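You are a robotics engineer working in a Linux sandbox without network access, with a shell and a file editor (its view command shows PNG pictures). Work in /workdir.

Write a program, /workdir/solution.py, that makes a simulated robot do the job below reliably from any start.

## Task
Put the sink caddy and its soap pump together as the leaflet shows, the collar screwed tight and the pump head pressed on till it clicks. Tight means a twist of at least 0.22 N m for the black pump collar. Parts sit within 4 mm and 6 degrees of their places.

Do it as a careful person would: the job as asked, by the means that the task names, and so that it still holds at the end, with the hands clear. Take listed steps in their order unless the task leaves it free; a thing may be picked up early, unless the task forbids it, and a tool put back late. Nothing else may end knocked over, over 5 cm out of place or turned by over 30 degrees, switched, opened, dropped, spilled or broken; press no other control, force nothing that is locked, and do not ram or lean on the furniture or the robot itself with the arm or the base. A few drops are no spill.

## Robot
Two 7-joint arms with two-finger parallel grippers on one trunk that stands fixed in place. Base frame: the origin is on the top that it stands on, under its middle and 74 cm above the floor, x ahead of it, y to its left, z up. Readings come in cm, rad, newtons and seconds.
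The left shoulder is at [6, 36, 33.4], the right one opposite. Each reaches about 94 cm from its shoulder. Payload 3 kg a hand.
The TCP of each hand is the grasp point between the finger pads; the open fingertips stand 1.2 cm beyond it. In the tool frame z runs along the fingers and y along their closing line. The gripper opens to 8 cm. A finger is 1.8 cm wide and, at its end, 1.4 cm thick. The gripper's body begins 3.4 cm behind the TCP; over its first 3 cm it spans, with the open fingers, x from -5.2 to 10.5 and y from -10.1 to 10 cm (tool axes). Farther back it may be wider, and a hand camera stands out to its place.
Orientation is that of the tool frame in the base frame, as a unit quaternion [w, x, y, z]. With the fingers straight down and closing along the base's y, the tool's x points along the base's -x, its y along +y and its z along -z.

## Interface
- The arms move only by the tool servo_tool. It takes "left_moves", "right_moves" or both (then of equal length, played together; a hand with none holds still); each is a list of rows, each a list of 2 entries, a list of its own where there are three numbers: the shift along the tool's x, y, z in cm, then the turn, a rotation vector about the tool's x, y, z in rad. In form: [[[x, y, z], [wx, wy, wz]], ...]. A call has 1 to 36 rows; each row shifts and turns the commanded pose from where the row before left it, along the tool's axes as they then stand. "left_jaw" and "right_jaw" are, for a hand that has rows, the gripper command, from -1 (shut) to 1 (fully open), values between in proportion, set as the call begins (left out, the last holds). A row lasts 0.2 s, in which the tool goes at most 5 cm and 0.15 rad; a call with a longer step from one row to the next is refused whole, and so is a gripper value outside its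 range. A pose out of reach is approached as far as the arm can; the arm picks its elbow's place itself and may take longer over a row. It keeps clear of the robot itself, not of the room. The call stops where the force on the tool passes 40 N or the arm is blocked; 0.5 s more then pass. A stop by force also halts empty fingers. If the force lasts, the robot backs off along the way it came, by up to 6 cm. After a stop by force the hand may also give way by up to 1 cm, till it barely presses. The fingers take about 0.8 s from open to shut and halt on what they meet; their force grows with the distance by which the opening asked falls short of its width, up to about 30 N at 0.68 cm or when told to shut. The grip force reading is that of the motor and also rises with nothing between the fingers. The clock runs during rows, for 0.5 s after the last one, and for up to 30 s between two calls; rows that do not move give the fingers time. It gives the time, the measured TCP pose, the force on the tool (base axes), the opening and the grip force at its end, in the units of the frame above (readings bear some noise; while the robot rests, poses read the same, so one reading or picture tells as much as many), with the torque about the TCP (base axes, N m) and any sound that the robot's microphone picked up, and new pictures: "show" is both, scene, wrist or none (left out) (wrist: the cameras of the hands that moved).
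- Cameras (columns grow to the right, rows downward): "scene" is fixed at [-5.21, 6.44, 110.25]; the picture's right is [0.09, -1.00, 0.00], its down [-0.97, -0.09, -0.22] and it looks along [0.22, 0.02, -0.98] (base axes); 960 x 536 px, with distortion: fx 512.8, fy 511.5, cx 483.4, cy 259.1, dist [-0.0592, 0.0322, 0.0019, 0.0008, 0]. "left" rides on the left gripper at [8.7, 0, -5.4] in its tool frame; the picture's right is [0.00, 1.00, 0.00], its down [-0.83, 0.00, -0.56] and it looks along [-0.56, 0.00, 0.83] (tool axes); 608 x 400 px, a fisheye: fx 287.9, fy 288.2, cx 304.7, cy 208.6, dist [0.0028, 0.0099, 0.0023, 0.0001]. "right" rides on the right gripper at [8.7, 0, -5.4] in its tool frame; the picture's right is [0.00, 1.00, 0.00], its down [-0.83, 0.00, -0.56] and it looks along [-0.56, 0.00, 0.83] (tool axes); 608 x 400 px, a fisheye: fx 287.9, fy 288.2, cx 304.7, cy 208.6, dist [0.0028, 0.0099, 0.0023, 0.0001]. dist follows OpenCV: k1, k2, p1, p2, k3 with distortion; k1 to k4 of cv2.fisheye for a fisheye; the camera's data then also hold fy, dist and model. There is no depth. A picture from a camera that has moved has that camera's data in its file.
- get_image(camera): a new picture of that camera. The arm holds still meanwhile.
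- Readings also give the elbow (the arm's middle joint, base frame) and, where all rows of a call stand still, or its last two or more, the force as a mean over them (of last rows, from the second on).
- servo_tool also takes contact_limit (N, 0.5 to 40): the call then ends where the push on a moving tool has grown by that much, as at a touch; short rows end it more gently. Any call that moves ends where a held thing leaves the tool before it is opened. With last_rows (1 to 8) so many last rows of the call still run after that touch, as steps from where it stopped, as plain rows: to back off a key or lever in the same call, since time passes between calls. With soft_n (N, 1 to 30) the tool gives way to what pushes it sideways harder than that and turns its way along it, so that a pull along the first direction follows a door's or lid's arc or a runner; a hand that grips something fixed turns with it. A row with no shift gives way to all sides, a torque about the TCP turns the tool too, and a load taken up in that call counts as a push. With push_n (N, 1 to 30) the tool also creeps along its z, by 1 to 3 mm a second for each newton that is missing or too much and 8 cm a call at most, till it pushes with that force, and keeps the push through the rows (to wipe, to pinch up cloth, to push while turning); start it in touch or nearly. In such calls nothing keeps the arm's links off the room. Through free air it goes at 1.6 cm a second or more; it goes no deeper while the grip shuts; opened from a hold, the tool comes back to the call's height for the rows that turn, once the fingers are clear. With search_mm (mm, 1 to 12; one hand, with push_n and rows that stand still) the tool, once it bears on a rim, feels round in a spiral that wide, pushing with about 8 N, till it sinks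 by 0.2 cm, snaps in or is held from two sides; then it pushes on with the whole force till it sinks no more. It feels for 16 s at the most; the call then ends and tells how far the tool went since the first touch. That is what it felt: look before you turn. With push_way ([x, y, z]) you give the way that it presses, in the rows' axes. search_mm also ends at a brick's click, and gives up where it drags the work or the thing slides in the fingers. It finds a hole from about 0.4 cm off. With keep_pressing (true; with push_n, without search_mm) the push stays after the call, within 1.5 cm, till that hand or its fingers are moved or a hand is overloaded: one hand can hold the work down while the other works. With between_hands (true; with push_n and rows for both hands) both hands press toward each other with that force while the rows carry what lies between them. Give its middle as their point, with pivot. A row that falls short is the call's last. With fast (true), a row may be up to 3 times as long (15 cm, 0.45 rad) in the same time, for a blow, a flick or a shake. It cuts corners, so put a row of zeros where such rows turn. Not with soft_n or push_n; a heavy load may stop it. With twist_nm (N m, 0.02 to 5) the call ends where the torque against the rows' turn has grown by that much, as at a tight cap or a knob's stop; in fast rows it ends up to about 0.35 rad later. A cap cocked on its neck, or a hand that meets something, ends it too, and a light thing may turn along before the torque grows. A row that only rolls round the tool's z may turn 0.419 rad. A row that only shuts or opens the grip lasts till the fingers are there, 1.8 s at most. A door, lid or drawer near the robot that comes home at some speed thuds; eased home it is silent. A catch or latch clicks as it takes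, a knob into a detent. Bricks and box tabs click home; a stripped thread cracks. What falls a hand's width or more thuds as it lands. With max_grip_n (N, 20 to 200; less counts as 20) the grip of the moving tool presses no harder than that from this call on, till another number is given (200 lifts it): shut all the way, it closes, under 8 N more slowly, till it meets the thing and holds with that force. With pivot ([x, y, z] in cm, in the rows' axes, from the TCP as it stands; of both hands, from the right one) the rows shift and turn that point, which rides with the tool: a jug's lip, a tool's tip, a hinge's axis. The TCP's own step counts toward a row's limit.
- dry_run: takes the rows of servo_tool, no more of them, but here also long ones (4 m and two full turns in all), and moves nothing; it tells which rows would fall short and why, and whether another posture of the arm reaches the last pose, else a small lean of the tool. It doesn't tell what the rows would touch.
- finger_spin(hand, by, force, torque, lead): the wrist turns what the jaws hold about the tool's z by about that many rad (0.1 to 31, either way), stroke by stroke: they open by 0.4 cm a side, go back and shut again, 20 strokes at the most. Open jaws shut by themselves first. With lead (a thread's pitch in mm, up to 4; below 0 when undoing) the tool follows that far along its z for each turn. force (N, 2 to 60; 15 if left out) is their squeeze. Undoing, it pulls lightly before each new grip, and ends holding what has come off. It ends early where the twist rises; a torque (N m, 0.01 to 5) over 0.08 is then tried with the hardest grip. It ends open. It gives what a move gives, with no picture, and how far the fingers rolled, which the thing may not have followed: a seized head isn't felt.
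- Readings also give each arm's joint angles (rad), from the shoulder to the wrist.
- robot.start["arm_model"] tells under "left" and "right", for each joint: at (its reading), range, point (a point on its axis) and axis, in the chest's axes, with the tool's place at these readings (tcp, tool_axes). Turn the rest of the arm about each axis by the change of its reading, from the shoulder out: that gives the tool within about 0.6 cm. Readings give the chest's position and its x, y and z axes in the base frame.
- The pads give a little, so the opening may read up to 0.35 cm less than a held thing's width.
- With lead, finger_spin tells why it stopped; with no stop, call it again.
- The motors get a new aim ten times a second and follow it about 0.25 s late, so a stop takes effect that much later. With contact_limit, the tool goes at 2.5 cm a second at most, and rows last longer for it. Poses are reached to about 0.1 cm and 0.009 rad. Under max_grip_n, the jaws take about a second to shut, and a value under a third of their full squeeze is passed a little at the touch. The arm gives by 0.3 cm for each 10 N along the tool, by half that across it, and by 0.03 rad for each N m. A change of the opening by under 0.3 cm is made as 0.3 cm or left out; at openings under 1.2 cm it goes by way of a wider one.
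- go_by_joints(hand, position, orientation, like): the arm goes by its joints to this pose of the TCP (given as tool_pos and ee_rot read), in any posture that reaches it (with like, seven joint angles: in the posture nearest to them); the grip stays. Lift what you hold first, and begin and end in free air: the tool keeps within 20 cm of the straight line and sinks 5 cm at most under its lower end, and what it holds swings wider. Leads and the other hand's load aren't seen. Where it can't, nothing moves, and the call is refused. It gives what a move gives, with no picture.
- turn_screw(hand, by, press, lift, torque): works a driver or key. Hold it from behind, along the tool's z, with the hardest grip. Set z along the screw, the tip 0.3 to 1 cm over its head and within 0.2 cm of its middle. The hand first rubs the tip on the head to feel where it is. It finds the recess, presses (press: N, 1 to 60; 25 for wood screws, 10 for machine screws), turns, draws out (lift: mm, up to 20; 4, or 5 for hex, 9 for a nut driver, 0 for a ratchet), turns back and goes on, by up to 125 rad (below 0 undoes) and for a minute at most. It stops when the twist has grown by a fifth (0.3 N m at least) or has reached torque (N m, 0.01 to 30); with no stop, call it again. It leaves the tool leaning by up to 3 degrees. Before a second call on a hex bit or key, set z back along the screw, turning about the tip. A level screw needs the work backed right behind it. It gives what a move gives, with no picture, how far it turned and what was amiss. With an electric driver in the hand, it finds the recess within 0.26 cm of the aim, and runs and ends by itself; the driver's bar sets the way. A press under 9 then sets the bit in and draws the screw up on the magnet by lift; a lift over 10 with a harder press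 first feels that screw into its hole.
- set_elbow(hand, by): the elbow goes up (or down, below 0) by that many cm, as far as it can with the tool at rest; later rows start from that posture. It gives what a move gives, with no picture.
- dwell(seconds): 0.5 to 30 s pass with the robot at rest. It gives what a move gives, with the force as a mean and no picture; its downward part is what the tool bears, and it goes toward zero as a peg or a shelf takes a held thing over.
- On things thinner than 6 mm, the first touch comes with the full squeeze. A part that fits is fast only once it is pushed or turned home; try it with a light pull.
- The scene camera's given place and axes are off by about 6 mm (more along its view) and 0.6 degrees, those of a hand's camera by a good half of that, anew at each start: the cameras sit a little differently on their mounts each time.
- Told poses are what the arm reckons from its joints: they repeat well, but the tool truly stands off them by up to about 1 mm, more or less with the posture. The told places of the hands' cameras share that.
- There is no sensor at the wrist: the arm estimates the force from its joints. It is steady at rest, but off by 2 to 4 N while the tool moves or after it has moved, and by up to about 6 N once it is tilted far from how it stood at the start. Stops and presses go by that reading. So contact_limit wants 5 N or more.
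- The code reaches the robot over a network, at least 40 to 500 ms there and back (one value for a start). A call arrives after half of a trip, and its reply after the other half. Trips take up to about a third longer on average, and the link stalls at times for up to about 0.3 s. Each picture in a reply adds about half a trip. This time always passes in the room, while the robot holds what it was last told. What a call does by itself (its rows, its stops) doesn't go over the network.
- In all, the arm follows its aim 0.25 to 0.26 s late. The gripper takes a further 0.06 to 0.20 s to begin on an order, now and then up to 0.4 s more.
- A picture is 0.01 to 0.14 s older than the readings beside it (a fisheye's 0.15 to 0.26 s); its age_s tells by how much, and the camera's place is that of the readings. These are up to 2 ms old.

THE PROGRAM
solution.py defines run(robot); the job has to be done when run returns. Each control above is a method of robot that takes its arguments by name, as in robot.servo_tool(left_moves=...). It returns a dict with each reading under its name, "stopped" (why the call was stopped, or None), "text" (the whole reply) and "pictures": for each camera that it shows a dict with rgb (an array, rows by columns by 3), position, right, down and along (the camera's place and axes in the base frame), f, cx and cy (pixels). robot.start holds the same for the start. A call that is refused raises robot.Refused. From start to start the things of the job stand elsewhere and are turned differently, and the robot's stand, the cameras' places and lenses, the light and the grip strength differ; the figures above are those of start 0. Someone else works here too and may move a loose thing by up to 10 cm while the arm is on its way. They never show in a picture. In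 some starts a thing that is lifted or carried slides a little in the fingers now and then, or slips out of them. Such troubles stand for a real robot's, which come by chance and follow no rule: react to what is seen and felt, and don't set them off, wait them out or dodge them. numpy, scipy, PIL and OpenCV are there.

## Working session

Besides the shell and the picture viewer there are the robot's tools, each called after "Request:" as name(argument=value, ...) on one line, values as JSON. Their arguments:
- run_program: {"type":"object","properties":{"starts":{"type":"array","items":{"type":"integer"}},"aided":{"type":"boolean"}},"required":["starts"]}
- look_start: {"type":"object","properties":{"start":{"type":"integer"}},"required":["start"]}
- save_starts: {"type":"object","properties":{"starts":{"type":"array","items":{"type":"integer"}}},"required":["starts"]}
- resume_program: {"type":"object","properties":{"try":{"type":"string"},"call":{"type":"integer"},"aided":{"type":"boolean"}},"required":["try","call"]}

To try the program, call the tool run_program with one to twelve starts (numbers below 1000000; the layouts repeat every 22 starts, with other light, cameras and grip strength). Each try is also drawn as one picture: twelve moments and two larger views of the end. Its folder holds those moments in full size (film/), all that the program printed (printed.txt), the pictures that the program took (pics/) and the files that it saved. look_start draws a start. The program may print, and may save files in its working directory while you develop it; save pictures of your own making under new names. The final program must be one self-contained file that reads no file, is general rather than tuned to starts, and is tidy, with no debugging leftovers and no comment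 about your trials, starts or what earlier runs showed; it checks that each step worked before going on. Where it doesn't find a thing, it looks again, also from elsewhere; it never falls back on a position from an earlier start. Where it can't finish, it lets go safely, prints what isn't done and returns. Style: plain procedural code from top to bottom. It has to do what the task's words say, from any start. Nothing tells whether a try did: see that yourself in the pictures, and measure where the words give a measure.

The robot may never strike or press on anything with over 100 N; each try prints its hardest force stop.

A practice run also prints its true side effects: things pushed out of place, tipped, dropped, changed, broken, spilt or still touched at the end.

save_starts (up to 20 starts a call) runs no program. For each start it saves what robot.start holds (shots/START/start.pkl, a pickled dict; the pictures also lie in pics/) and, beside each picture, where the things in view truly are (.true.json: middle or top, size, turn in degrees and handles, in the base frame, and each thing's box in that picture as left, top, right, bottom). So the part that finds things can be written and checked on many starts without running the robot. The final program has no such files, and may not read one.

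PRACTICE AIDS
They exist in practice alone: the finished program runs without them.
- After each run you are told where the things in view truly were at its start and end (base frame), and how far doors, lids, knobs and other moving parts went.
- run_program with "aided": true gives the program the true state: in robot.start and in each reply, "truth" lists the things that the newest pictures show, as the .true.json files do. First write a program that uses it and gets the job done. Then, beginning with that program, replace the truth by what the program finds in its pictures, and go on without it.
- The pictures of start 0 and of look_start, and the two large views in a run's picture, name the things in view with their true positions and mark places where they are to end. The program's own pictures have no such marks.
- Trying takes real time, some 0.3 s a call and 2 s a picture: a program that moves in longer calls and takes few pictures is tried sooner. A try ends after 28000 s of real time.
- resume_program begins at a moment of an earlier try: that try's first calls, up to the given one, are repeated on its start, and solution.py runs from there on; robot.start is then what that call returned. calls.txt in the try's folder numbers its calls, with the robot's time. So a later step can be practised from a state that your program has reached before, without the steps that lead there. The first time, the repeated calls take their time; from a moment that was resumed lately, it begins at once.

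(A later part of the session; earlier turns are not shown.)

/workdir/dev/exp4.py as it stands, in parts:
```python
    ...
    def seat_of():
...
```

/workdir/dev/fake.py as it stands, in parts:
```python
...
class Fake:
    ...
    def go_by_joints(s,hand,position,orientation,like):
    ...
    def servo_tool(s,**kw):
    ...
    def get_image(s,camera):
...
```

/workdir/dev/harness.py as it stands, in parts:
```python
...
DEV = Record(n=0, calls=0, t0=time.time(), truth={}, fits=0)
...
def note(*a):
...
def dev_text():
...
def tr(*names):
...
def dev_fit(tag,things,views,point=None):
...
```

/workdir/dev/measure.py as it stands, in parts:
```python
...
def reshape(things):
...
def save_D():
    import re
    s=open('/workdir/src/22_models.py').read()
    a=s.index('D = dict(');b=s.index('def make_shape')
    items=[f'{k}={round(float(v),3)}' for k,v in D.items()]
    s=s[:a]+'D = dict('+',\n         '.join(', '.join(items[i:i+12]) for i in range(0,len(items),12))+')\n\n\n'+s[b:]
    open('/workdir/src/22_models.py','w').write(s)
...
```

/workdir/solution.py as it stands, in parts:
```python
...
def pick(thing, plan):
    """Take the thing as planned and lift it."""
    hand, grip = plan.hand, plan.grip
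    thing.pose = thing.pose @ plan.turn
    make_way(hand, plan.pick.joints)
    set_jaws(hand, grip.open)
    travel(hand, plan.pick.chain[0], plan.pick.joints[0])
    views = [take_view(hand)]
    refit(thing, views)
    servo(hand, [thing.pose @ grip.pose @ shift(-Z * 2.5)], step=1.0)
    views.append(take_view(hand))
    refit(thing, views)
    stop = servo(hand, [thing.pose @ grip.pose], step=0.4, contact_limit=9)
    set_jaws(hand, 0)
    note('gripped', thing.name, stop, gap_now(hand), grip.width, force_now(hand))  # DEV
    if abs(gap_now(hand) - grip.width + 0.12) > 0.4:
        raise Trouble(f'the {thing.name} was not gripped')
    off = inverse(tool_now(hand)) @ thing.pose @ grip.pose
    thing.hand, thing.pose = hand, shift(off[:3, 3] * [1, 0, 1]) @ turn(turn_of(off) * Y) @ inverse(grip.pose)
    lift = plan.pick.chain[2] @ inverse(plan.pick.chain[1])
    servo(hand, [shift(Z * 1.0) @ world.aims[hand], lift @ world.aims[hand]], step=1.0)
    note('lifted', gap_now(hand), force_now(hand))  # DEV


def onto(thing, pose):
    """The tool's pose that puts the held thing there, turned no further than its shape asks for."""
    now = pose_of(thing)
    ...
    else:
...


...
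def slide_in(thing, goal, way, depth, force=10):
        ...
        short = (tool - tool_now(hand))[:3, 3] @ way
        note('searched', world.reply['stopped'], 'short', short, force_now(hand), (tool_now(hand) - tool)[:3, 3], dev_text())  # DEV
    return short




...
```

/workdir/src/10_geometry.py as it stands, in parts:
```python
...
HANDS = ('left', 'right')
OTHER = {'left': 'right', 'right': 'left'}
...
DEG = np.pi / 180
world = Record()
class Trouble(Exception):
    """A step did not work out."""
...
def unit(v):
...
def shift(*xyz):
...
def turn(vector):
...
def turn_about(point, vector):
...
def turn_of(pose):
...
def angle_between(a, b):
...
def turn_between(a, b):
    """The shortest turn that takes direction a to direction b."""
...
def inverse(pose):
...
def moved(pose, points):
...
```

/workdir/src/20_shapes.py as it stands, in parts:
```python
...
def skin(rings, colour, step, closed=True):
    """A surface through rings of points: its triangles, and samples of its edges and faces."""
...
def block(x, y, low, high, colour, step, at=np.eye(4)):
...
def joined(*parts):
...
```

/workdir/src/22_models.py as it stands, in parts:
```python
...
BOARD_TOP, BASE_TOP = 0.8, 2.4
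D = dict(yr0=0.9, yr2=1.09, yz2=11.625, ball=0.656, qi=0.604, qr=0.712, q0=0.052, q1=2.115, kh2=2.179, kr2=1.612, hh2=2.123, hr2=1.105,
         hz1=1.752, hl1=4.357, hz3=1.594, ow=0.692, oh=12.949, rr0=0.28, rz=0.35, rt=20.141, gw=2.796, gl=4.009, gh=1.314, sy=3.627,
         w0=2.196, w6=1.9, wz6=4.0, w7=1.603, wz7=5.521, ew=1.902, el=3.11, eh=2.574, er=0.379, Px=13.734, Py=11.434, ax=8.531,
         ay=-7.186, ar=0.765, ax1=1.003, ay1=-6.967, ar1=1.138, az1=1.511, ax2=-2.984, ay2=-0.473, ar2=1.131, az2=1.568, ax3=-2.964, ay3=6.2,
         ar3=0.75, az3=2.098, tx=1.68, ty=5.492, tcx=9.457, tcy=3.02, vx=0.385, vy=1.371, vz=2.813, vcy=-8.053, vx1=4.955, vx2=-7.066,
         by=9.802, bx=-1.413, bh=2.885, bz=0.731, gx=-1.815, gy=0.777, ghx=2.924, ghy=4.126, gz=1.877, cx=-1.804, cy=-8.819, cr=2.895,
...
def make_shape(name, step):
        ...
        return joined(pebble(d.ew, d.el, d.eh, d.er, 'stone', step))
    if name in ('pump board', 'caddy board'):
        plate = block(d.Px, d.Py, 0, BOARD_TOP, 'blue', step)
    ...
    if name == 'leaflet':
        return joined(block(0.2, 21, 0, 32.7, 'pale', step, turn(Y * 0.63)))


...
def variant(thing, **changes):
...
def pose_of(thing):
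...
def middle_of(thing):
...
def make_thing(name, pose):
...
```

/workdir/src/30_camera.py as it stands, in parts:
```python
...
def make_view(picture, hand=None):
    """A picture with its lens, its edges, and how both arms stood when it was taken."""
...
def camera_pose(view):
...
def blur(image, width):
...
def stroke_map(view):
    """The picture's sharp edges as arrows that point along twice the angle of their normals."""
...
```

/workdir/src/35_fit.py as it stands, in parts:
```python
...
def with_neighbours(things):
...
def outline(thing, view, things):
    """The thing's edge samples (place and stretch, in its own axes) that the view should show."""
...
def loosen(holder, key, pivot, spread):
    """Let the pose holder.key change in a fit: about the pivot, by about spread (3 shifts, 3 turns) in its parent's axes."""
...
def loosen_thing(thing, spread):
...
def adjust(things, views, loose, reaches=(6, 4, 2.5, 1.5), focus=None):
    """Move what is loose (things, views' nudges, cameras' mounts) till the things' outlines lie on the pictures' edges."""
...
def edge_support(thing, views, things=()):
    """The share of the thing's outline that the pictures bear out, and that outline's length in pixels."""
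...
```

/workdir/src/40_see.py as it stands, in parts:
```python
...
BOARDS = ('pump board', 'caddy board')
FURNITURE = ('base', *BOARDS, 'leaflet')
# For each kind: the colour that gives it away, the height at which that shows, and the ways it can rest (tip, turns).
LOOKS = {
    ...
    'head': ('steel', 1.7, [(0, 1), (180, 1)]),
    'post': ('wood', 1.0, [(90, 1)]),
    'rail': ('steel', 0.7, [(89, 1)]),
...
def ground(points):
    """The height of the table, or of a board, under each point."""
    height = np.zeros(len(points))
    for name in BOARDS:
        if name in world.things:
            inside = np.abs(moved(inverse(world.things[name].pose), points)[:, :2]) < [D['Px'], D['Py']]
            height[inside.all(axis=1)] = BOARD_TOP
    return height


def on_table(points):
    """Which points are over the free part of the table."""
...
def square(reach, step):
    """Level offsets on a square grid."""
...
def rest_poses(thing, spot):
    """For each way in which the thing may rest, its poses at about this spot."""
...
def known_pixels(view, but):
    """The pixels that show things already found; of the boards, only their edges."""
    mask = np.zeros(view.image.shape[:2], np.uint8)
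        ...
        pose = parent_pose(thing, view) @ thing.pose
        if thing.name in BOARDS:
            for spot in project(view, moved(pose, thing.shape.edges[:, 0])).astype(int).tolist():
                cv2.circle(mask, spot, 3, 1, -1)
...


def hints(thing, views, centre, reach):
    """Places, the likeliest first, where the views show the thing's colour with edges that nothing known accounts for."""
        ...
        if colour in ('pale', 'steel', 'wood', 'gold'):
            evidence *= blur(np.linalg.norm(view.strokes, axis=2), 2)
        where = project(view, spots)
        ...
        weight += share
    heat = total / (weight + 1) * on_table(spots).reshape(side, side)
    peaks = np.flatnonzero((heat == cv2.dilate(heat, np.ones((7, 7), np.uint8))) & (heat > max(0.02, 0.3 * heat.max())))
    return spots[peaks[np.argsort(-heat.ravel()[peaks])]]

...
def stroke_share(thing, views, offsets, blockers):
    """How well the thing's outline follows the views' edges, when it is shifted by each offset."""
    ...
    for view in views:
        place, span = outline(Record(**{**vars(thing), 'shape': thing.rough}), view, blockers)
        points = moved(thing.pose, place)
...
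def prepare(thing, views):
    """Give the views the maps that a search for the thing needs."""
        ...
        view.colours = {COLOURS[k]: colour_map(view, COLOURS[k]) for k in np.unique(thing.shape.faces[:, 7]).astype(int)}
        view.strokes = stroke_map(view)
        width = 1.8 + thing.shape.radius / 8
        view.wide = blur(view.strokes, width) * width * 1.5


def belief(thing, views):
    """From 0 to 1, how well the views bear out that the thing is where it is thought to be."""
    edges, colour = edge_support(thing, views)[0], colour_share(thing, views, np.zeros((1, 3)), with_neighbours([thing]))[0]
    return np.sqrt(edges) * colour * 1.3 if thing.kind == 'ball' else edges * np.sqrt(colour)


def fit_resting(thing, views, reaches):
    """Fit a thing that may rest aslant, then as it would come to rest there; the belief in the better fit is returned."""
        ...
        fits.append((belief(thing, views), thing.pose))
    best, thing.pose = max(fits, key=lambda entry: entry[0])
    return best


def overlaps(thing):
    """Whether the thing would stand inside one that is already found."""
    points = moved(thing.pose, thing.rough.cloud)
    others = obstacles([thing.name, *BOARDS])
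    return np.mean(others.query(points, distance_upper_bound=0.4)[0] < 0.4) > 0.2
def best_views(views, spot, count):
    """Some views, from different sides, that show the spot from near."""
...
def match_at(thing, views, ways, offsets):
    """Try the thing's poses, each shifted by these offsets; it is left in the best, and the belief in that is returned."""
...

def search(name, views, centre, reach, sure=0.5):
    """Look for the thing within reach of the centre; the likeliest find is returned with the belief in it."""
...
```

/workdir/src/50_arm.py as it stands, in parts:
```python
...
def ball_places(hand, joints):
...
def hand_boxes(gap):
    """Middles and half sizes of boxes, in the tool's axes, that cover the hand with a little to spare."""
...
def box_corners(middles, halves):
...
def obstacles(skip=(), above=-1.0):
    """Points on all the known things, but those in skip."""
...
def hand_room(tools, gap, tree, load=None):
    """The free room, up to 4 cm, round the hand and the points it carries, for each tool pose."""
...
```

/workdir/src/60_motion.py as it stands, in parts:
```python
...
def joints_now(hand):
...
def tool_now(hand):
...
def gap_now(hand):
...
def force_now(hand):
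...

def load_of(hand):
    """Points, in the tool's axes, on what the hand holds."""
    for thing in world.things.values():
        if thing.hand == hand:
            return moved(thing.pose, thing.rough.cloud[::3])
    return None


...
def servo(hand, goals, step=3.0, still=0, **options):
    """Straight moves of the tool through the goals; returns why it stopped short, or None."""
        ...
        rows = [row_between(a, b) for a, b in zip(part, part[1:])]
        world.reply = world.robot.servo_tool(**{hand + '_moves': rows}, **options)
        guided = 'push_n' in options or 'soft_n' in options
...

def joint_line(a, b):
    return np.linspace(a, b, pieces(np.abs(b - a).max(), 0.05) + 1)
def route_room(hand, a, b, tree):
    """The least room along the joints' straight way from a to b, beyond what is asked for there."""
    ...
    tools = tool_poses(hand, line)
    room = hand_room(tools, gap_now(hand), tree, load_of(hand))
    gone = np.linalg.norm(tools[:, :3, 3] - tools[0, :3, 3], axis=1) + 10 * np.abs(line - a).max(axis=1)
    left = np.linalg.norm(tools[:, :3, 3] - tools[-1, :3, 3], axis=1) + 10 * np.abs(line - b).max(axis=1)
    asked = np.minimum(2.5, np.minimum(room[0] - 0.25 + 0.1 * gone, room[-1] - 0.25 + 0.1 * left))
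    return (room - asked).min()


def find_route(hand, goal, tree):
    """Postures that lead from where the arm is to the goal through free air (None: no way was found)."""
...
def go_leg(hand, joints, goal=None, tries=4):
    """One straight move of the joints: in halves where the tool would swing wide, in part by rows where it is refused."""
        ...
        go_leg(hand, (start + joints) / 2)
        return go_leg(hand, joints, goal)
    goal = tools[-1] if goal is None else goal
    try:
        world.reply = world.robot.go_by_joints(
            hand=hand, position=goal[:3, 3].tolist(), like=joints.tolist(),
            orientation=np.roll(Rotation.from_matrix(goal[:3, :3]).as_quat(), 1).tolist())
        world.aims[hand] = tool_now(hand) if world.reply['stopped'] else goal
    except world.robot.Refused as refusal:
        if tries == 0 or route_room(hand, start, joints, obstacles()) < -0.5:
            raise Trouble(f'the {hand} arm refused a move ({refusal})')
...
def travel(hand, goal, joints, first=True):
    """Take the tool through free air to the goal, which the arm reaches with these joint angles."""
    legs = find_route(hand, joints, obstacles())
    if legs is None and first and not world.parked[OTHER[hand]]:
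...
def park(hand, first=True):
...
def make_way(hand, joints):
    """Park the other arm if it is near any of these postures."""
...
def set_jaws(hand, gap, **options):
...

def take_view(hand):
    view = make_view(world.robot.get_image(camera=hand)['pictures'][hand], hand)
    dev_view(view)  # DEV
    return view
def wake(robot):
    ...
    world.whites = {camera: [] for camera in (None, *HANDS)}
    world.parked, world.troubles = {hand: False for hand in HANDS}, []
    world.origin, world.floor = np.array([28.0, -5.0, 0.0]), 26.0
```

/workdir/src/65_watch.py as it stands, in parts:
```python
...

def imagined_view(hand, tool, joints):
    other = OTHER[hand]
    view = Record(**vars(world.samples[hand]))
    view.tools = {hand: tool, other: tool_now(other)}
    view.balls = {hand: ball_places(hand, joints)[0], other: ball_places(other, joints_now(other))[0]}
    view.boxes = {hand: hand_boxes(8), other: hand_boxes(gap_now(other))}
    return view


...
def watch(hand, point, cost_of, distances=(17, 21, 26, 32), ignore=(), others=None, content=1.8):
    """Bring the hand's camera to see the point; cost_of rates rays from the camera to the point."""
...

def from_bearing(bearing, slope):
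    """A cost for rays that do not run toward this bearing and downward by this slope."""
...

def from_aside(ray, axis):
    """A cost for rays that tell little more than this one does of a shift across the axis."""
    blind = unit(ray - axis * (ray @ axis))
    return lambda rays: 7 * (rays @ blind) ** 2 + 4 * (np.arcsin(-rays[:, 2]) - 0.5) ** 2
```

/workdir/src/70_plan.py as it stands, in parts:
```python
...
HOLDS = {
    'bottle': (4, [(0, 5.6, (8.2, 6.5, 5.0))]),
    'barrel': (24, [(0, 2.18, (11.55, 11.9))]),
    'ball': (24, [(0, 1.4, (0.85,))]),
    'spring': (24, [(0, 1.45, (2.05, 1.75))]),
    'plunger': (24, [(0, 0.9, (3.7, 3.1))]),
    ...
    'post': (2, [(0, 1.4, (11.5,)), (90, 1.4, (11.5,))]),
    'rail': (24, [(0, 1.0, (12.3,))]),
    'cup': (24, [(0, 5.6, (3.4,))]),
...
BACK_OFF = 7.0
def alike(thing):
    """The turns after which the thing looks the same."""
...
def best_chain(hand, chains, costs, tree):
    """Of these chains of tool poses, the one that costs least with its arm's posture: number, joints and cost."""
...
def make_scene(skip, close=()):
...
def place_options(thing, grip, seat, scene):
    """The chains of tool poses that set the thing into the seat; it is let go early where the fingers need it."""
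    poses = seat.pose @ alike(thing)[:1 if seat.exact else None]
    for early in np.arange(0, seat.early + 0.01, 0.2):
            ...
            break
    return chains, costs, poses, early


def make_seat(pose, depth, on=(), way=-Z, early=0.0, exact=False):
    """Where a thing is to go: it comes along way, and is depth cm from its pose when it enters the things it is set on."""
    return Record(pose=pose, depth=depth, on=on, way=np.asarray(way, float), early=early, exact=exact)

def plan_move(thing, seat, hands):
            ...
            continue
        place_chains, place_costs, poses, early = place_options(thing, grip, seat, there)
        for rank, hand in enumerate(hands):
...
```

View /tmp/a.png

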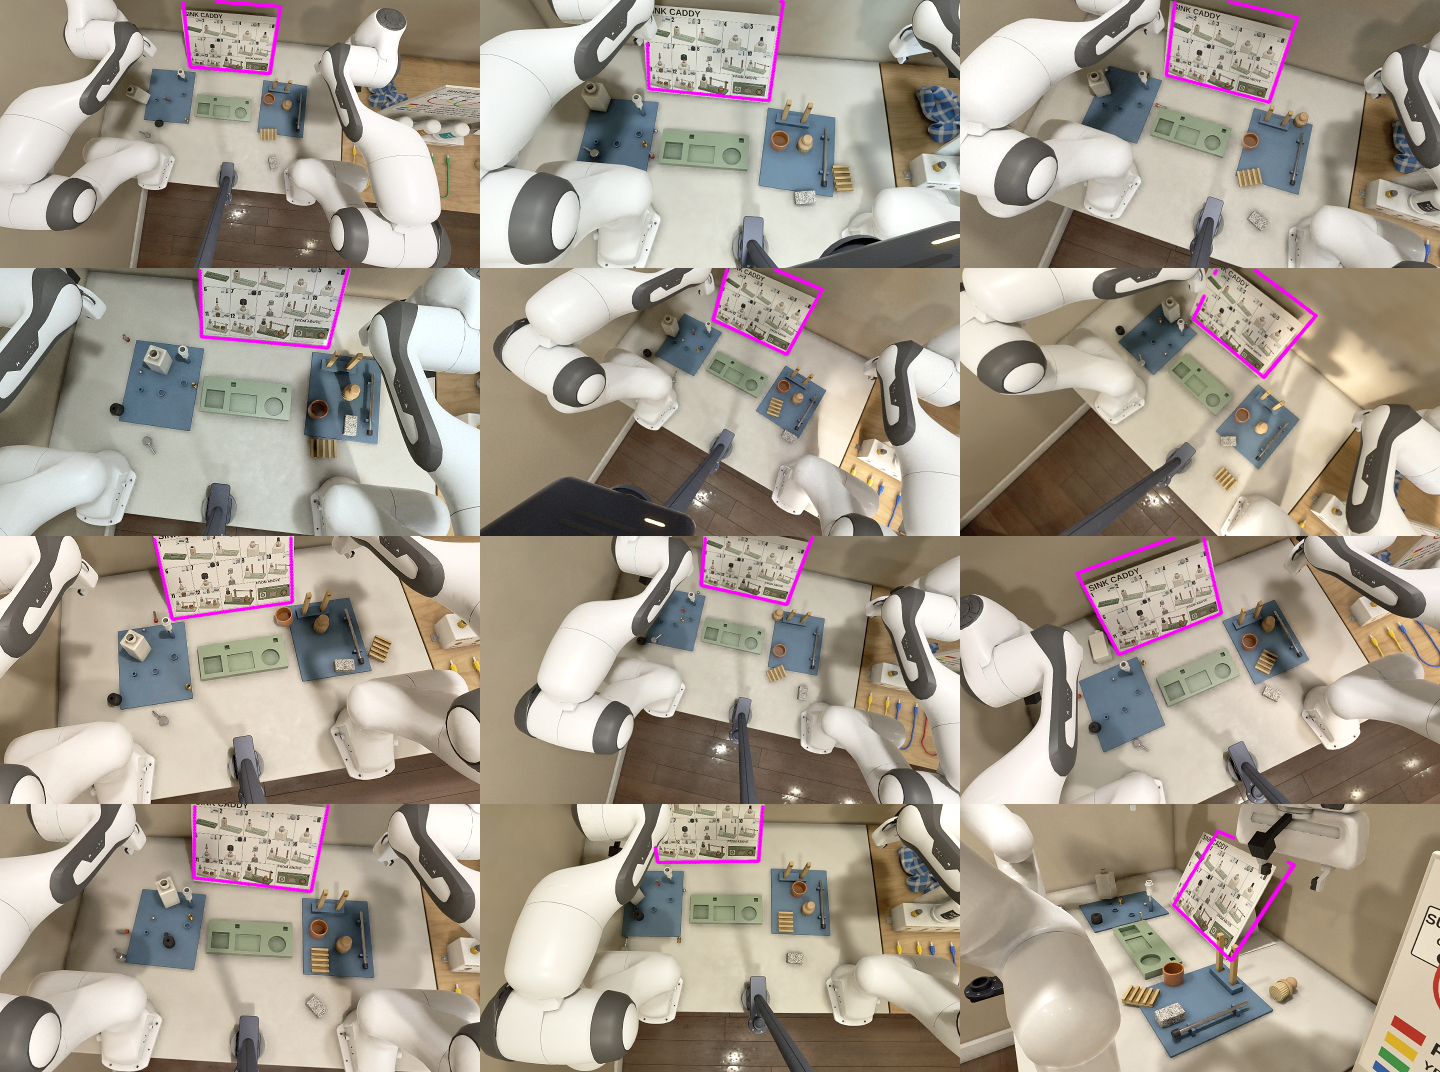

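```bash
cd /workdir; python - <<'E'
def sub(f,a,b,n=1):
    s=open(f).read();assert a in s,(f,a);open(f,'w').write(s.replace(a,b) if n==0 else s.replace(a,b,n))
f='src/22_models.py'
sub(f,"""        return joined(block(0.2, 21, 0, 32.7, 'pale', step, turn(Y * 0.63)))
""","""        sides = [skin([[[0, y, 0], [19.2, y, 0]], [[19.1, y, 26], [19.2, y, 26]]], 'pale', step, False) for y in (-20.5, 20.5)]
        sheet = joined(block(0.2, 21, 0, 32.7, 'pale', step, turn(Y * 0.63)))
        return variant(sheet, cloud=joined(sheet, *sides).cloud)
""")
f='src/40_see.py'
sub(f,"""    'post': ('wood', 1.0, [(90, 1)]),""","""    'post': ('wood', 1.0, [(90, 2)]),""")
sub(f,'''    """The height of the table, or of a board, under each point."""
    height = np.zeros(len(points))
    for name in BOARDS:
        if name in world.things:
            inside = np.abs(moved(inverse(world.things[name].pose), points)[:, :2]) < [D['Px'], D['Py']]
            height[inside.all(axis=1)] = BOARD_TOP
    return height
''','''    """The height of the table, a board or the base under each point."""
    height = np.zeros(len(points))
    for name, levels in LEVELS.items():
        if name in world.things:
            local = moved(inverse(world.things[name].pose), points)[:, :2]
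            for x, y, half_x, half_y, z in levels:
                height[(np.abs(local - [x, y]) < [half_x, half_y]).all(axis=1)] = z
    return height
''')
sub(f,"""# For each kind: the colour""","""LEVELS = {**{name: [(0, 0, D['Px'], D['Py'], BOARD_TOP)] for name in BOARDS},
          'base': [(0, 0, D['Bx'], D['By'], BASE_TOP), (D['bx'], D['by'], D['bh'], D['bh'], 0.63),
                   (D['gx'], D['gy'], D['ghx'], D['ghy'], D['gz']), (D['cx'], D['cy'], 2.6, 2.6, 1.1)]}
# For each kind: the colour""")
sub(f,'''of the boards, only their edges."""''','''of the boards and the base, only their edges."""''')
sub(f,"""        if thing.name in BOARDS:
            for spot""","""        if thing.name in LEVELS:
            for spot""")
sub(f,"""            evidence *= blur(np.linalg.norm(view.strokes, axis=2), 2)""","""            evidence *= blur(np.linalg.norm(stroke_map(view), axis=2), 2)""")
sub(f,"""    heat = total / (weight + 1) * on_table(spots).reshape(side, side)
""","""    free = on_table(spots)
    for name, decoy in world.decoys:
        free &= (name != thing.name) | (np.linalg.norm((spots - decoy)[:, :2], axis=1) > 2)
    heat = total / (weight + 1) * free.reshape(side, side)
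""")
sub(f,"outline(Record(**{**vars(thing), 'shape': thing.rough}), view, blockers)","outline(variant(thing, shape=thing.rough), view, blockers)")
sub(f,"""        view.strokes = stroke_map(view)
        width = 1.8 + thing.shape.radius / 8
        view.wide = blur(view.strokes, width) * width * 1.5
""","""        width = 1.8 + thing.shape.radius / 8
        view.wide = blur(stroke_map(view), width) * width * 1.5
""")
sub(f,"edges * np.sqrt(colour)\n","edges * np.sqrt(min(1, colour * (1 + 2 * (thing.kind == 'plunger'))))\n")
sub(f,"""def fit_resting(""",'''def find_hole(post, views):
    """Of the poses in which a post fills the same room, take the one that has its hole where the views show it."""
    flips = (0, np.pi) if abs(post.pose[2, 2]) < 0.7 else (0,)
    poses = [post.pose @ turn_about(post.shape.middle, Y * flip) @ turn(Z * roll) for flip in flips for roll in (0, np.pi / 2)]
    scores = [(lambda share, length: (share - 0.3) * length)(*edge_support(variant(post, pose=pose), views)) for pose in poses]
    note('  hole', np.array(scores))  # DEV
    post.pose = poses[np.argmax(scores)]


def fit_resting(''')
sub(f,"""    best, thing.pose = max(fits, key=lambda entry: entry[0])
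    return best
""","""    best, thing.pose = max(fits, key=lambda entry: entry[0])
    if thing.kind == 'post':
        find_hole(thing, views)
    return best
""")
sub(f,"others = obstacles([thing.name, *BOARDS])","others = obstacles([thing.name, *LEVELS])")
s=open(f).read();i=s.index("def search(")
s=s[:i]+'''def perches(kind):
    """The poses in which the boards' holders keep a thing of this kind."""
    board, poses = {'barrel': ('pump board', [shift(D['ax'], D['ay'], BOARD_TOP)]),
                    'post': ('caddy board', [shift(9.5, y, 1) @ turn(Z * np.pi / 2) for y in (6.2, -0.2)]),
                    'rail': ('caddy board', [shift(-1.5 + side * 10.07, -8.1, 2.7) @ turn(-Y * side * np.pi / 2) for side in (1, -1)])
                    }.get(kind, (None, []))
    return [world.things[board].pose @ pose for pose in poses]


def search(name, views, centre, reach, guesses=()):
    """Look for the thing in the guessed poses, then within reach of the centre; the likeliest find is returned."""
    world.things.pop(name, None)
    thing = make_thing(name, shift(centre))
    prepare(thing, views)
    best = (0.0, thing.pose)
    for thing.pose in (*guesses, *perches(thing.kind)):
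        chosen = best_views(views, middle_of(thing), 4)
        if chosen and best[0] < 0.45 and np.abs(middle_of(thing) - centre)[:2].max() < reach + 1:
            best = max(best, (fit_resting(thing, chosen, (6, 4, 2.5, 1.5)) * (not overlaps(thing)), thing.pose), key=lambda entry: entry[0])
            note('  guess', name, best[0], middle_of(thing), len(chosen))  # DEV
    span = min(6, 0.7 + thing.shape.radius * (0.8 if name == 'bottle' else 0.5))
    for spot in hints(thing, views, centre, reach)[:6]:
        chosen = best_views(views, spot, 4)
        if chosen and best[0] < 0.45:
            best = max(best, (match_at(thing, chosen, rest_poses(thing, spot), square(span, 0.3 + span / 20)), thing.pose), key=lambda entry: entry[0])
            note('  try', name, spot, best[0], middle_of(thing), len(chosen))  # DEV
    thing.belief, thing.pose = best
    note('search', name, thing.belief, middle_of(thing), angle_between(thing.pose[:3, 2], Z) / DEG, 'TRUE', tr(name))  # DEV
    return thing


'''
open(f,'w').write(s)

f='src/60_motion.py'
sub(f,'''def load_of(hand):
    """Points, in the tool's axes, on what the hand holds."""
    for thing in world.things.values():
        if thing.hand == hand:
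            return moved(thing.pose, thing.rough.cloud[::3])
    return None
''','''def held_by(hand):
    return [thing for thing in world.things.values() if thing.hand == hand]


def load_of(hand):
    """Points, in the tool's axes, on what the hand holds."""
    return next((moved(thing.pose, thing.rough.cloud[::3]) for thing in held_by(hand)), None)


def around(hand):
    """The obstacles that this hand has to keep clear of."""
    return obstacles([thing.name for thing in held_by(hand)])


def take_in(reply):
    world.reply = reply
    world.heard += str(reply.get('heard') or '')
''')
sub(f,"world.reply = world.robot.servo_tool(**{hand + '_moves': rows}, **options)","take_in(world.robot.servo_tool(**{hand + '_moves': rows}, **options))")
sub(f,'''def joint_line(''','''def glide(hand, goals, step=1.0, **options):
    """Straight moves that have to arrive, with nothing in their way."""
    stop = servo(hand, goals, step, **options)
    for last in (False, True):
        miss = inverse(tool_now(hand)) @ goals[-1]
        if not stop and np.linalg.norm(miss[:3, 3]) < 0.3 and np.linalg.norm(turn_of(miss)) < 0.04:
            return
        world.aims[hand] = tool_now(hand)
        note('glide missed', hand, stop, miss[:3, 3], turn_of(miss), joints_now(hand), dev_text())  # DEV
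        if stop or last:
            world.troubles.append((hand, goals[-1]))
            raise Trouble(f"the {hand} hand did not arrive ({stop or 'out of reach'})")
        stop = servo(hand, goals[-1:], step, **options)


def joint_line(''')
sub(f,"""    room = hand_room(tools, gap_now(hand), tree, load_of(hand))
    gone""","""    room = hand_room(tools, gap_now(hand), tree, load_of(hand))
    if held_by(hand):
        others = ball_places(OTHER[hand], joints_now(OTHER[hand]))[0]
        apart = [(cdist(moved(tool, load_of(hand)[::4]), others) - world.arms[OTHER[hand]].radius).min() for tool in tools]
        room = np.minimum(room, apart)
    gone""")
sub(f,"""        world.reply = world.robot.go_by_joints(
            hand=hand, position=goal[:3, 3].tolist(), like=joints.tolist(),
            orientation=np.roll(Rotation.from_matrix(goal[:3, :3]).as_quat(), 1).tolist())
""","""        take_in(world.robot.go_by_joints(hand=hand, position=goal[:3, 3].tolist(), like=joints.tolist(),
                                         orientation=np.roll(Rotation.from_matrix(goal[:3, :3]).as_quat(), 1).tolist()))
""")
sub(f,"route_room(hand, start, joints, obstacles())","route_room(hand, start, joints, around(hand))")
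sub(f,"find_route(hand, joints, obstacles())","find_route(hand, joints, around(hand))",0)
sub(f,"""    go_leg(hand, joints, goal)
    world.troubles.pop()
""","""    go_leg(hand, joints, goal)
    if np.linalg.norm((tool_now(hand) - goal)[:3, 3]) > 0.3:
        world.aims[hand] = tool_now(hand)
        glide(hand, [goal])
    world.troubles.pop()
""")
sub(f,"""def take_view(hand):
    view = make_view(world.robot.get_image(camera=hand)['pictures'][hand], hand)
""","""def take_view(camera):
    view = make_view(world.robot.get_image(camera=camera)['pictures'][camera], camera if camera in HANDS else None)
""")
sub(f,"""    world.parked, world.troubles = {hand: False for hand in HANDS}, []
""","""    world.samples = {hand: variant(make_view(robot.start['pictures'][hand], hand), slopes=None) for hand in HANDS}
    world.parked, world.troubles, world.decoys, world.built, world.heard = {hand: False for hand in HANDS}, [], [], [], ''
""")
f='src/65_watch.py'
sub(f,'''def imagined_view(hand, tool, joints):
    other = OTHER[hand]
    view = Record(**vars(world.samples[hand]))
    view.tools = {hand: tool, other: tool_now(other)}
    view.balls = {hand: ball_places(hand, joints)[0], other: ball_places(other, joints_now(other))[0]}
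    view.boxes = {hand: hand_boxes(8), other: hand_boxes(gap_now(other))}
    return view
''','''def imagined_view(hand, tool, joints):
    other = OTHER[hand]
    return variant(world.samples[hand], tools={hand: tool, other: tool_now(other)},
                   balls={hand: ball_places(hand, joints)[0], other: ball_places(other, joints_now(other))[0]},
                   boxes={hand: hand_boxes(8), other: hand_boxes(gap_now(other))})
''')
sub(f,"""def from_aside(""",'''def from_afresh(views, point):
    """A cost for rays that run much like those of these views."""
    before = [point - camera_pose(view)[:3, 3] for view in views]
    return lambda rays: 6 * (np.arcsin(-rays[:, 2]) - 0.95) ** 2 + sum(6 * np.exp(-(angle_between(rays, ray) / 0.7) ** 2) for ray in before)


def from_aside(''')
sub(f,"""def from_bearing(""",'''def glance(hand, point, cost_of, **options):
    """A list with the view of the point, or an empty one if the camera can't get there."""
    for _ in range(2):
        try:
            watch(hand, point, cost_of, **options)
            return [take_view(hand)]
        except Trouble as trouble:
            note('no glance:', trouble)  # DEV
            if 'stopped' in str(trouble):
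                raise
    return []


def from_bearing(''')
E
cat > src/75_stock.py <<'E'
# ---------------------------------------------------------------- keeping track of the things

PUMP = ('bottle', 'barrel', 'ball', 'spring', 'plunger', 'collar', 'head')
CADDY = ('post 1', 'post 2', 'rail', 'cup', 'grid', 'stone', 'brush')
CLEAREST_FIRST = ('barrel', 'post 1', 'post 2', 'rail', 'cup', 'grid', 'brush', 'stone', 'collar', 'spring', 'plunger', 'bottle', 'head', 'ball')
# What the left hand's camera looks at, from the base's middle (x, y, bearing, slope, distance); the right one mirrors it.
TOUR = ((-14, 31, 180, 78, 32), (-2, 38, 90, 55, 38), (10, 31, 0, 65, 34), (17, 18, -35, 55, 34),
        (-8, 16, -120, 65, 32), (0, 0, -90, 55, 28), (0, 0, 0, 75, 28), (0, 0, 70, 60, 28))
STEADY = [0.04] * 3 + [0.001] * 3
UNSURE = [0.12] * 3 + [0.002] * 3


def hands_for(spot):
    return HANDS if spot[1] > 0 else HANDS[::-1]


def nudges(views, spread):
    return [loosen(view, 'nudge', np.zeros(3), spread) for view in views]


def rise(height):
    """Keep the hands above this height from now on."""
    for hand in HANDS:
        lowest = moved(tool_now(hand), box_corners(*hand_boxes(gap_now(hand))))[:, 2].min()
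        way = [shift(Z * up) @ world.aims[hand] for up in np.linspace(0, height + 1 - lowest, 8)]
        if lowest < height and hand_room(way, gap_now(hand), around(hand))[1:].min() > 0.5:
            servo(hand, way[-1:], 2.0)
    world.floor = height


def survey():
    """Views of the whole table."""
    views = []
    for hand, side in zip(HANDS, (1, -1)):
        park(OTHER[hand])
        for x, y, bearing, slope, far in TOUR:
            views += glance(hand, world.origin + [x, side * y, 1], from_bearing(side * bearing, slope), distances=(far, far + 6), content=0)
    park(HANDS[1])
    return views


def look_round(name, spot, distances, count):
    """Views of the spot from different sides."""
    views = []
    for hand in hands_for(spot):
        if not views and not held_by(hand):
            if not held_by(OTHER[hand]):
                park(OTHER[hand])
            for _ in range(count):
                views += glance(hand, spot, from_afresh(views, spot), distances=distances, ignore=[name], content=0)
    return views


def look_closely(thing):
    """The thing as it is found in views from near."""
    world.things[thing.name], world.floor = thing, world.lowest
    views = look_round(thing.name, middle_of(thing), tuple(max(far, 4 * thing.shape.radius) for far in (17, 21, 26)), 2)
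    return search(thing.name, views, middle_of(thing), 1 + thing.shape.radius) if views else variant(thing, belief=0.0)


def find(name):
    """Look for a thing afresh, first round where it was and then all over the table; every find is looked at from near."""
    best = variant(world.things[name], belief=0.0)
    spot, world.decoys = middle_of(best) * [1, 1, 0], []
    for reach in (14, 60, 60):
        world.things.pop(name, None)
        rise(max(world.lowest, min(14, 2 * best.shape.radius + 2)))
        views = survey() if reach > 20 else look_round(name, spot + Z * 2, (28, 34), 3)
        for _ in range(3 if views else 0):
            thing = search(name, views, world.origin if reach > 20 else spot, reach)
            if thing.belief < 0.15:
                break
            world.decoys.append((name, middle_of(thing)))
            decoys, world.decoys = world.decoys, []
            best = max(best, look_closely(thing), key=lambda find: find.belief)
            world.decoys = decoys
            if best.belief > (0.42 if reach < 20 else 0.32):
                world.things[name], world.decoys = best, []
                return best
    world.things[name], world.floor, world.decoys = variant(best, belief=0.0), world.lowest, []
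    raise Trouble(f'the {name} is not to be found')


def find_base():
    """A first idea of where the base is: from the fixed camera or, failing that, from the hands'."""
    ahead = np.array([32.0, 0, 0])
    views = [take_view('scene')]
    for hand in (*HANDS, None):
        base = search('base', views, ahead, 30)
        if base.belief > 0.3:
            return base
        if hand:
            views = [view for view in views if view.hand] + glance(hand, ahead, from_bearing(0, 75), distances=(42, 48))
            park(hand)
    raise Trouble('the base is not to be found')


def take_stock():
    """Find everything, and learn how the hands' cameras sit on their mounts."""
    things = world.things
    for hand in HANDS[::-1]:
        park(hand)
    things['base'] = find_base()
    world.origin, world.floor, world.lowest = things['base'].pose[:3, 3] * [1, 1, 0], 15.0, 15.0
    views = survey()
    for name, side, reach in (('base', 0, 5), ('pump board', 30, 16), ('caddy board', -30, 16)):
        things[name] = search(name, views, world.origin + Y * side, reach)
    plates = [things[name] for name in LEVELS]
    loose = [loosen_thing(plate, [1, 1, 0.03, 0.001, 0.001, 0.03]) for plate in plates]
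    loose += [loosen(world.mounts, hand, world.lenses[hand][:3, 3], [0.3] * 3 + [0.006] * 3) for hand in HANDS]
    adjust(plates, views, loose + nudges(views, STEADY), (8, 5, 3, 2))
    note('plates', *[(t.name, middle_of(t), round(edge_support(t, views)[0], 2), tr(t.name)) for t in plates])  # DEV
    if min(edge_support(plate, views)[0] for plate in plates) < 0.25:
        raise Trouble('the base and the boards are not clear to see')
    world.origin = things['base'].pose[:3, 3] * [1, 1, 0]
    leaflet, spot = make_thing('leaflet', np.eye(4)), world.origin + X * 30
    chosen = [view for side in (-15, 15) for view in best_views(views, spot + [-8, side, 3], 3)]
    prepare(leaflet, chosen)
    if match_at(leaflet, chosen, rest_poses(leaflet, spot), square(14, 0.5)) > 0.3:
        things['leaflet'] = leaflet
    note('leaflet', 'leaflet' in things, middle_of(leaflet), edge_support(leaflet, chosen), tr('leaflet'))  # DEV
    for name in CLEAREST_FIRST:
        things[name] = search(name, views, things[BOARDS[name in CADDY]].pose[:3, 3], 32)
    del views, chosen, loose
    for name in CLEAREST_FIRST:
        if things[name].belief < 0.3:
            find(name)
    world.floor = world.lowest = 0.0


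def follow_base(views):
    """The base is loose: find where it has slid to, with all that is built on it."""
    base = world.things['base']
    before, was = base.pose, edge_support(base, views)
    adjust([base], views, [loosen_thing(base, [0.4, 0.4, 0.001, 0.0001, 0.0001, 0.02])] + nudges(views, STEADY), (10, 6, 4, 2.5, 1.5))
    support, length = edge_support(base, views)
    note('base', middle_of(base), turn_of(base.pose)[2] / DEG, was[0], support, length, tr('base'))  # DEV
    if support < 0.3 and length > 200:
        found = search('base', views, before[:3, 3], 12)
        world.things['base'], base.pose = base, found.pose if found.belief > 0.35 else before
    for name in world.built:
        world.things[name].pose = base.pose @ inverse(before) @ world.things[name].pose


E
cat > src/80_handle.py <<'E'
# ---------------------------------------------------------------- picking up and setting in

def grip_of(thing):
    """How the thing is held now."""
    return Record(pose=inverse(thing.pose), width=thing.width)


def onto(thing, pose):
    """The tool's pose that puts the held thing there, turned no further than its shape asks for."""
    now = pose_of(thing)
    if thing.kind == 'ball':
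        now = shift(moved(pose, thing.shape.middle) - middle_of(thing)) @ now
    elif HOLDS[thing.kind][0] > 4:
        pose = min(pose @ alike(thing)[::HOLDS[thing.kind][0]], key=lambda other: angle_between(other[:3, 2], now[:3, 2]))
        now = turn(turn_between(now[:3, 2], pose[:3, 2])) @ now
        now[:3, 3] = pose[:3, 3]
    else:
        now = min(pose @ alike(thing), key=lambda other: np.linalg.norm(turn_of(other @ inverse(now))))
    return now @ inverse(thing.pose)


def confirm(thing, views):
    """Fit the thing in these views of it; it has to be about where it was thought to be."""
    prepare(thing, views)
    before, lean = thing.pose, 0.02
    spread = [0.4, 0.4, 0.06, lean, lean, 0.001 if HOLDS[thing.kind][0] > 4 and abs(thing.pose[2, 2]) > 0.7 else 0.1]
    adjust([thing], views, [loosen_thing(thing, spread)] + nudges(views, STEADY), (8, 5, 3, 2, 1.5))
    if thing.kind == 'post':
        find_hole(thing, views)
    seen = belief(thing, views)
    dev_fit('confirm', [thing], views, None, seen, thing.belief)  # DEV
    if seen < np.clip(0.65 * thing.belief, 0.2, 0.42):
        thing.pose, thing.belief = before, 0.0
        raise Trouble(f'the {thing.name} is not where it was')
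    if np.abs(moved(thing.pose, thing.rough.cloud) - moved(before, thing.rough.cloud)).max() > 1:
        raise Trouble(f'the {thing.name} lies differently')


def pick(thing, plan):
    """Take the thing as planned and lift it."""
    hand, grip, views = plan.hand, plan.grip, []
    thing.pose = thing.pose @ plan.turn
    make_way(hand, plan.pick.joints)
    set_jaws(hand, max(grip.open, gap_now(hand)))
    travel(hand, plan.pick.chain[0], plan.pick.joints[0])
    set_jaws(hand, grip.open)
    for back in (2.5, 0):
        views.append(take_view(hand))
        confirm(thing, views[-2:])
        glide(hand, [thing.pose @ grip.pose @ shift(-Z * back)], 0.8 if back else 0.4, contact_limit=9)
    set_jaws(hand, 0)
    note('gripped', thing.name, gap_now(hand), grip.width, force_now(hand))  # DEV
    if abs(gap_now(hand) - grip.width + 0.12) > 0.35:
        set_jaws(hand, grip.open)
        thing.belief = 0.0
        raise Trouble(f'the {thing.name} was not gripped')
    off = inverse(tool_now(hand)) @ thing.pose @ grip.pose
    thing.pose = shift(off[:3, 3] * [1, 0, 1]) @ turn(turn_of(off) * Y) @ inverse(grip.pose)
    thing.hand, thing.width = hand, gap_now(hand) + 0.12
    lift = plan.pick.chain[2] @ inverse(plan.pick.chain[1])
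    glide(hand, [shift(Z * 1.0) @ world.aims[hand], lift @ world.aims[hand]])
    check_held(thing)


def check_held(thing):
    if gap_now(thing.hand) < thing.width - 0.6:
        raise Trouble(f'the {thing.name} slipped out')


def in_hand_spread(thing):
    return [0.3, 0.04, 0.3, 0.015, 0.12, 0.1 if thing.kind == 'head' else 0.015]


def find_in_hand(thing, views):
    """Find how the thing sits between the fingers, where it may have slid or turned."""
    check_held(thing)
    tool, free, tries = tool_now(thing.hand), variant(thing, hand=None), []
    prepare(free, views)
    slides = square(1.8, 0.15)[:, [0, 2, 1]]
    for angle in np.arange(-3, 4) * min(0.16, 0.7 / thing.shape.radius) if thing.kind != 'ball' else [0]:
        free.pose = tool @ turn(Y * angle) @ thing.pose
        scores = stroke_share(free, views, slides @ tool[:3, :3].T, with_neighbours([free]))
        scores *= (1 - 0.05 * np.linalg.norm(slides, axis=1) - 0.2 * abs(angle))
        tries.append((scores.max(), shift(slides[scores.argmax()]) @ turn(Y * angle) @ thing.pose))
    fits = []
    for thing.pose in [thing.pose] + [pose for _, pose in sorted(tries, key=lambda entry: -entry[0])[:2]]:
        adjust([thing], views, [loosen_thing(thing, in_hand_spread(thing))], (5, 3, 2))
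        fits.append((edge_support(thing, views)[0] - 0.08 * bool(fits), thing.pose))
    note('in hand', thing.name, *[(round(s, 2), moved(p, thing.shape.middle), round(turn_of(p @ inverse(fits[0][1]))[1] / DEG)) for s, p in fits])  # DEV
    thing.pose = max(fits, key=lambda entry: entry[0])[1]


def bring(thing, seat_of):
    """Carry the held thing to just before its seat; the arm's postures for setting it in are returned."""
    hand = thing.hand
    for there in (False, True):
        view = take_view(hand)
        find_in_hand(thing, [view])
        if there:
            follow_base([view])
        seat = seat_of(thing.name)
        chains, costs = place_options(thing, grip_of(thing), seat, make_scene([thing.name], seat.on))
        costs += 3 * there * np.linalg.norm(turn_of(chains[:, 0] @ inverse(tool_now(hand))), axis=1)
        place = best_chain(hand, chains, costs, around(hand))
        if not np.isfinite(place.cost):
            thing.awkward = True
            raise Trouble(f'the {thing.name} cannot be set in as it is held')
        make_way(hand, place.joints)
        if there and np.abs(place.joints[0] - joints_now(hand)).max() < 0.6 and np.abs(place.chain[0] - tool_now(hand)).max() < 2.5:
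            glide(hand, [place.chain[0]], contact_limit=9)
        else:
            travel(hand, place.chain[0], place.joints[0])
    return place.joints


def measure(thing, targets, point, views):
    """Fit the held thing and what it is to go into, round the point."""
    find_in_hand(thing, views)
    loose = [loosen_thing(thing, in_hand_spread(thing))] + nudges([view for view in views if view.hand != thing.hand], UNSURE)
    for target in targets:
        lean = {'plunger': 0.01, 'post': 0.015, 'barrel': 0.005, 'base': 0.0005}.get(target.kind, 0.003)
        loose.append(loosen(target, 'pose', point, [0.12, 0.12, 0.02 if target.kind == 'base' else 0.1, lean, lean, 0.002]))
    adjust([thing, *targets], views, loose, (6, 4, 3, 2, 1.5), point)
    dev_fit('both', [thing, *targets], views, point)  # DEV


def line_up(thing, seat_of, gate, postures):
    """Hold the thing just before the gate, in line with it as both hands' cameras see it."""
    hand, observer = thing.hand, OTHER[thing.hand]
    seat = seat_of(thing.name)
    glide(hand, [shift(-seat.way * (gate.depth + 1.1)) @ onto(thing, seat.pose)], 0.6, contact_limit=8)
    point = moved(seat.pose, Z * gate.height) - seat.way * gate.depth
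    options = dict(ignore=[thing.name, *seat.on], others=postures)
    views = []
    if thing.kind == 'rail':
        views += glance(observer, point, from_aside(X, seat.way, 0.9), content=0.5, **options)
    ray = unit(point - (camera_pose(views[0]) if views else tool_now(hand) @ world.lenses[hand])[:3, 3])
    aside = glance(observer, point, from_aside(ray, seat.way), **options)
    for _ in range(4):
        measure(thing, [world.things[name] for name in gate.targets], point, [take_view(hand), *views, *aside])
        seat = seat_of(thing.name)
        goal = shift(-seat.way * (gate.depth + 0.5)) @ onto(thing, seat.pose)
        miss = moved(goal @ thing.pose, Z * gate.height) - moved(pose_of(thing), Z * gate.height)
        note('miss', thing.name, miss)  # DEV
        glide(hand, [goal], 0.3, contact_limit=8)
        if np.linalg.norm(np.cross(miss, seat.way)) < gate.slack:
            return
        aside = [take_view(observer)] if aside else []
        views = []


def slide(thing, seat, depth, force=10):
    """Move the held thing on till it is depth cm from its seat, feeling for the hole if it meets a rim; False if it sticks."""
    hand = thing.hand
    tool = shift(-seat.way * depth) @ onto(thing, seat.pose)
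    stop = servo(hand, [tool], 0.15 if np.linalg.norm((tool - tool_now(hand))[:3, 3]) < 5 else 0.3, contact_limit=7)
    short = (tool - tool_now(hand))[:3, 3] @ seat.way
    note('slid', thing.name, stop, 'short', short, force_now(hand), (tool_now(hand) - tool)[:3, 3])  # DEV
    check_held(thing)
    if short > 0.3 and seat.way[2] < -0.9:
        servo(hand, [], still=2, push_n=force, search_mm=4, push_way=(seat.way @ tool_now(hand)[:3, :3]).tolist())
        short = (tool - tool_now(hand))[:3, 3] @ seat.way
        note('searched', world.reply['stopped'], 'short', short, force_now(hand), (tool_now(hand) - tool)[:3, 3], dev_text())  # DEV
        check_held(thing)
    return short < 0.3


def let_go(thing):
    hand = thing.hand
    thing.hand, thing.pose = None, pose_of(thing)
    set_jaws(hand, min(8, thing.width + 1.0))
    glide(hand, [world.aims[hand] @ shift(-Z * 2), world.aims[hand] @ shift(-Z * BACK_OFF)])


def recover():
    """After a trouble: note what has been lost, and draw empty hands back from things."""
    world.floor = world.lowest
    for hand in HANDS:
        servo(hand, [], still=1)
        for thing in held_by(hand):
            if gap_now(hand) < thing.width - 0.6:
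                thing.hand, thing.pose, thing.belief = None, pose_of(thing), 0.0
                set_jaws(hand, min(8, thing.width + 1))
        ways = [world.aims[hand], world.aims[hand] @ shift(-Z * 5), shift(Z * 5) @ world.aims[hand]]
        room = hand_room(ways, gap_now(hand), around(hand), load_of(hand))
        if not held_by(hand) and room[0] < 2 and room[1:].max() > room[0]:
            servo(hand, [ways[1 if room[1] > room[2] - 1 else 2]], 1.0, contact_limit=12)


E
python - <<'E'
def sub(f,a,b,n=1):
    s=open(f).read();assert a in s,(f,a);open(f,'w').write(s.replace(a,b) if n==0 else s.replace(a,b,n))
f='/workdir/src/65_watch.py'
sub(f,"def from_aside(ray, axis):","def from_aside(ray, axis, slope=0.5):");sub(f,"(np.arcsin(-rays[:, 2]) - 0.5) ** 2","(np.arcsin(-rays[:, 2]) - slope) ** 2")
f='/workdir/src/70_plan.py'
sub(f,"'rail': (24, [(0, 1.0, (12.3,))])","'rail': (24, [(0, 1.75, (19.45,))])")
sub(f,"    return chains, costs, poses, early\n","    return chains, costs\n")
sub(f,"place_chains, place_costs, poses, early = place_options","place_chains, place_costs = place_options")
sub(f,'''def make_seat(pose, depth, on=(), way=-Z, early=0.0, exact=False):''','''def make_seat(pose, depth, on=(), way=-Z, early=0.0):''')
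sub(f,", early=early, exact=exact)",", early=early)")
sub(f,"seat.pose @ alike(thing)[:1 if seat.exact else None]","seat.pose @ alike(thing)")
sub('/workdir/src/60_motion.py',"world.origin, world.floor = np.array([28.0, -5.0, 0.0]), 26.0","world.origin, world.floor, world.lowest = np.array([28.0, -5.0, 0.0]), 26.0, 26.0")
E
```

```text
(no output)
```

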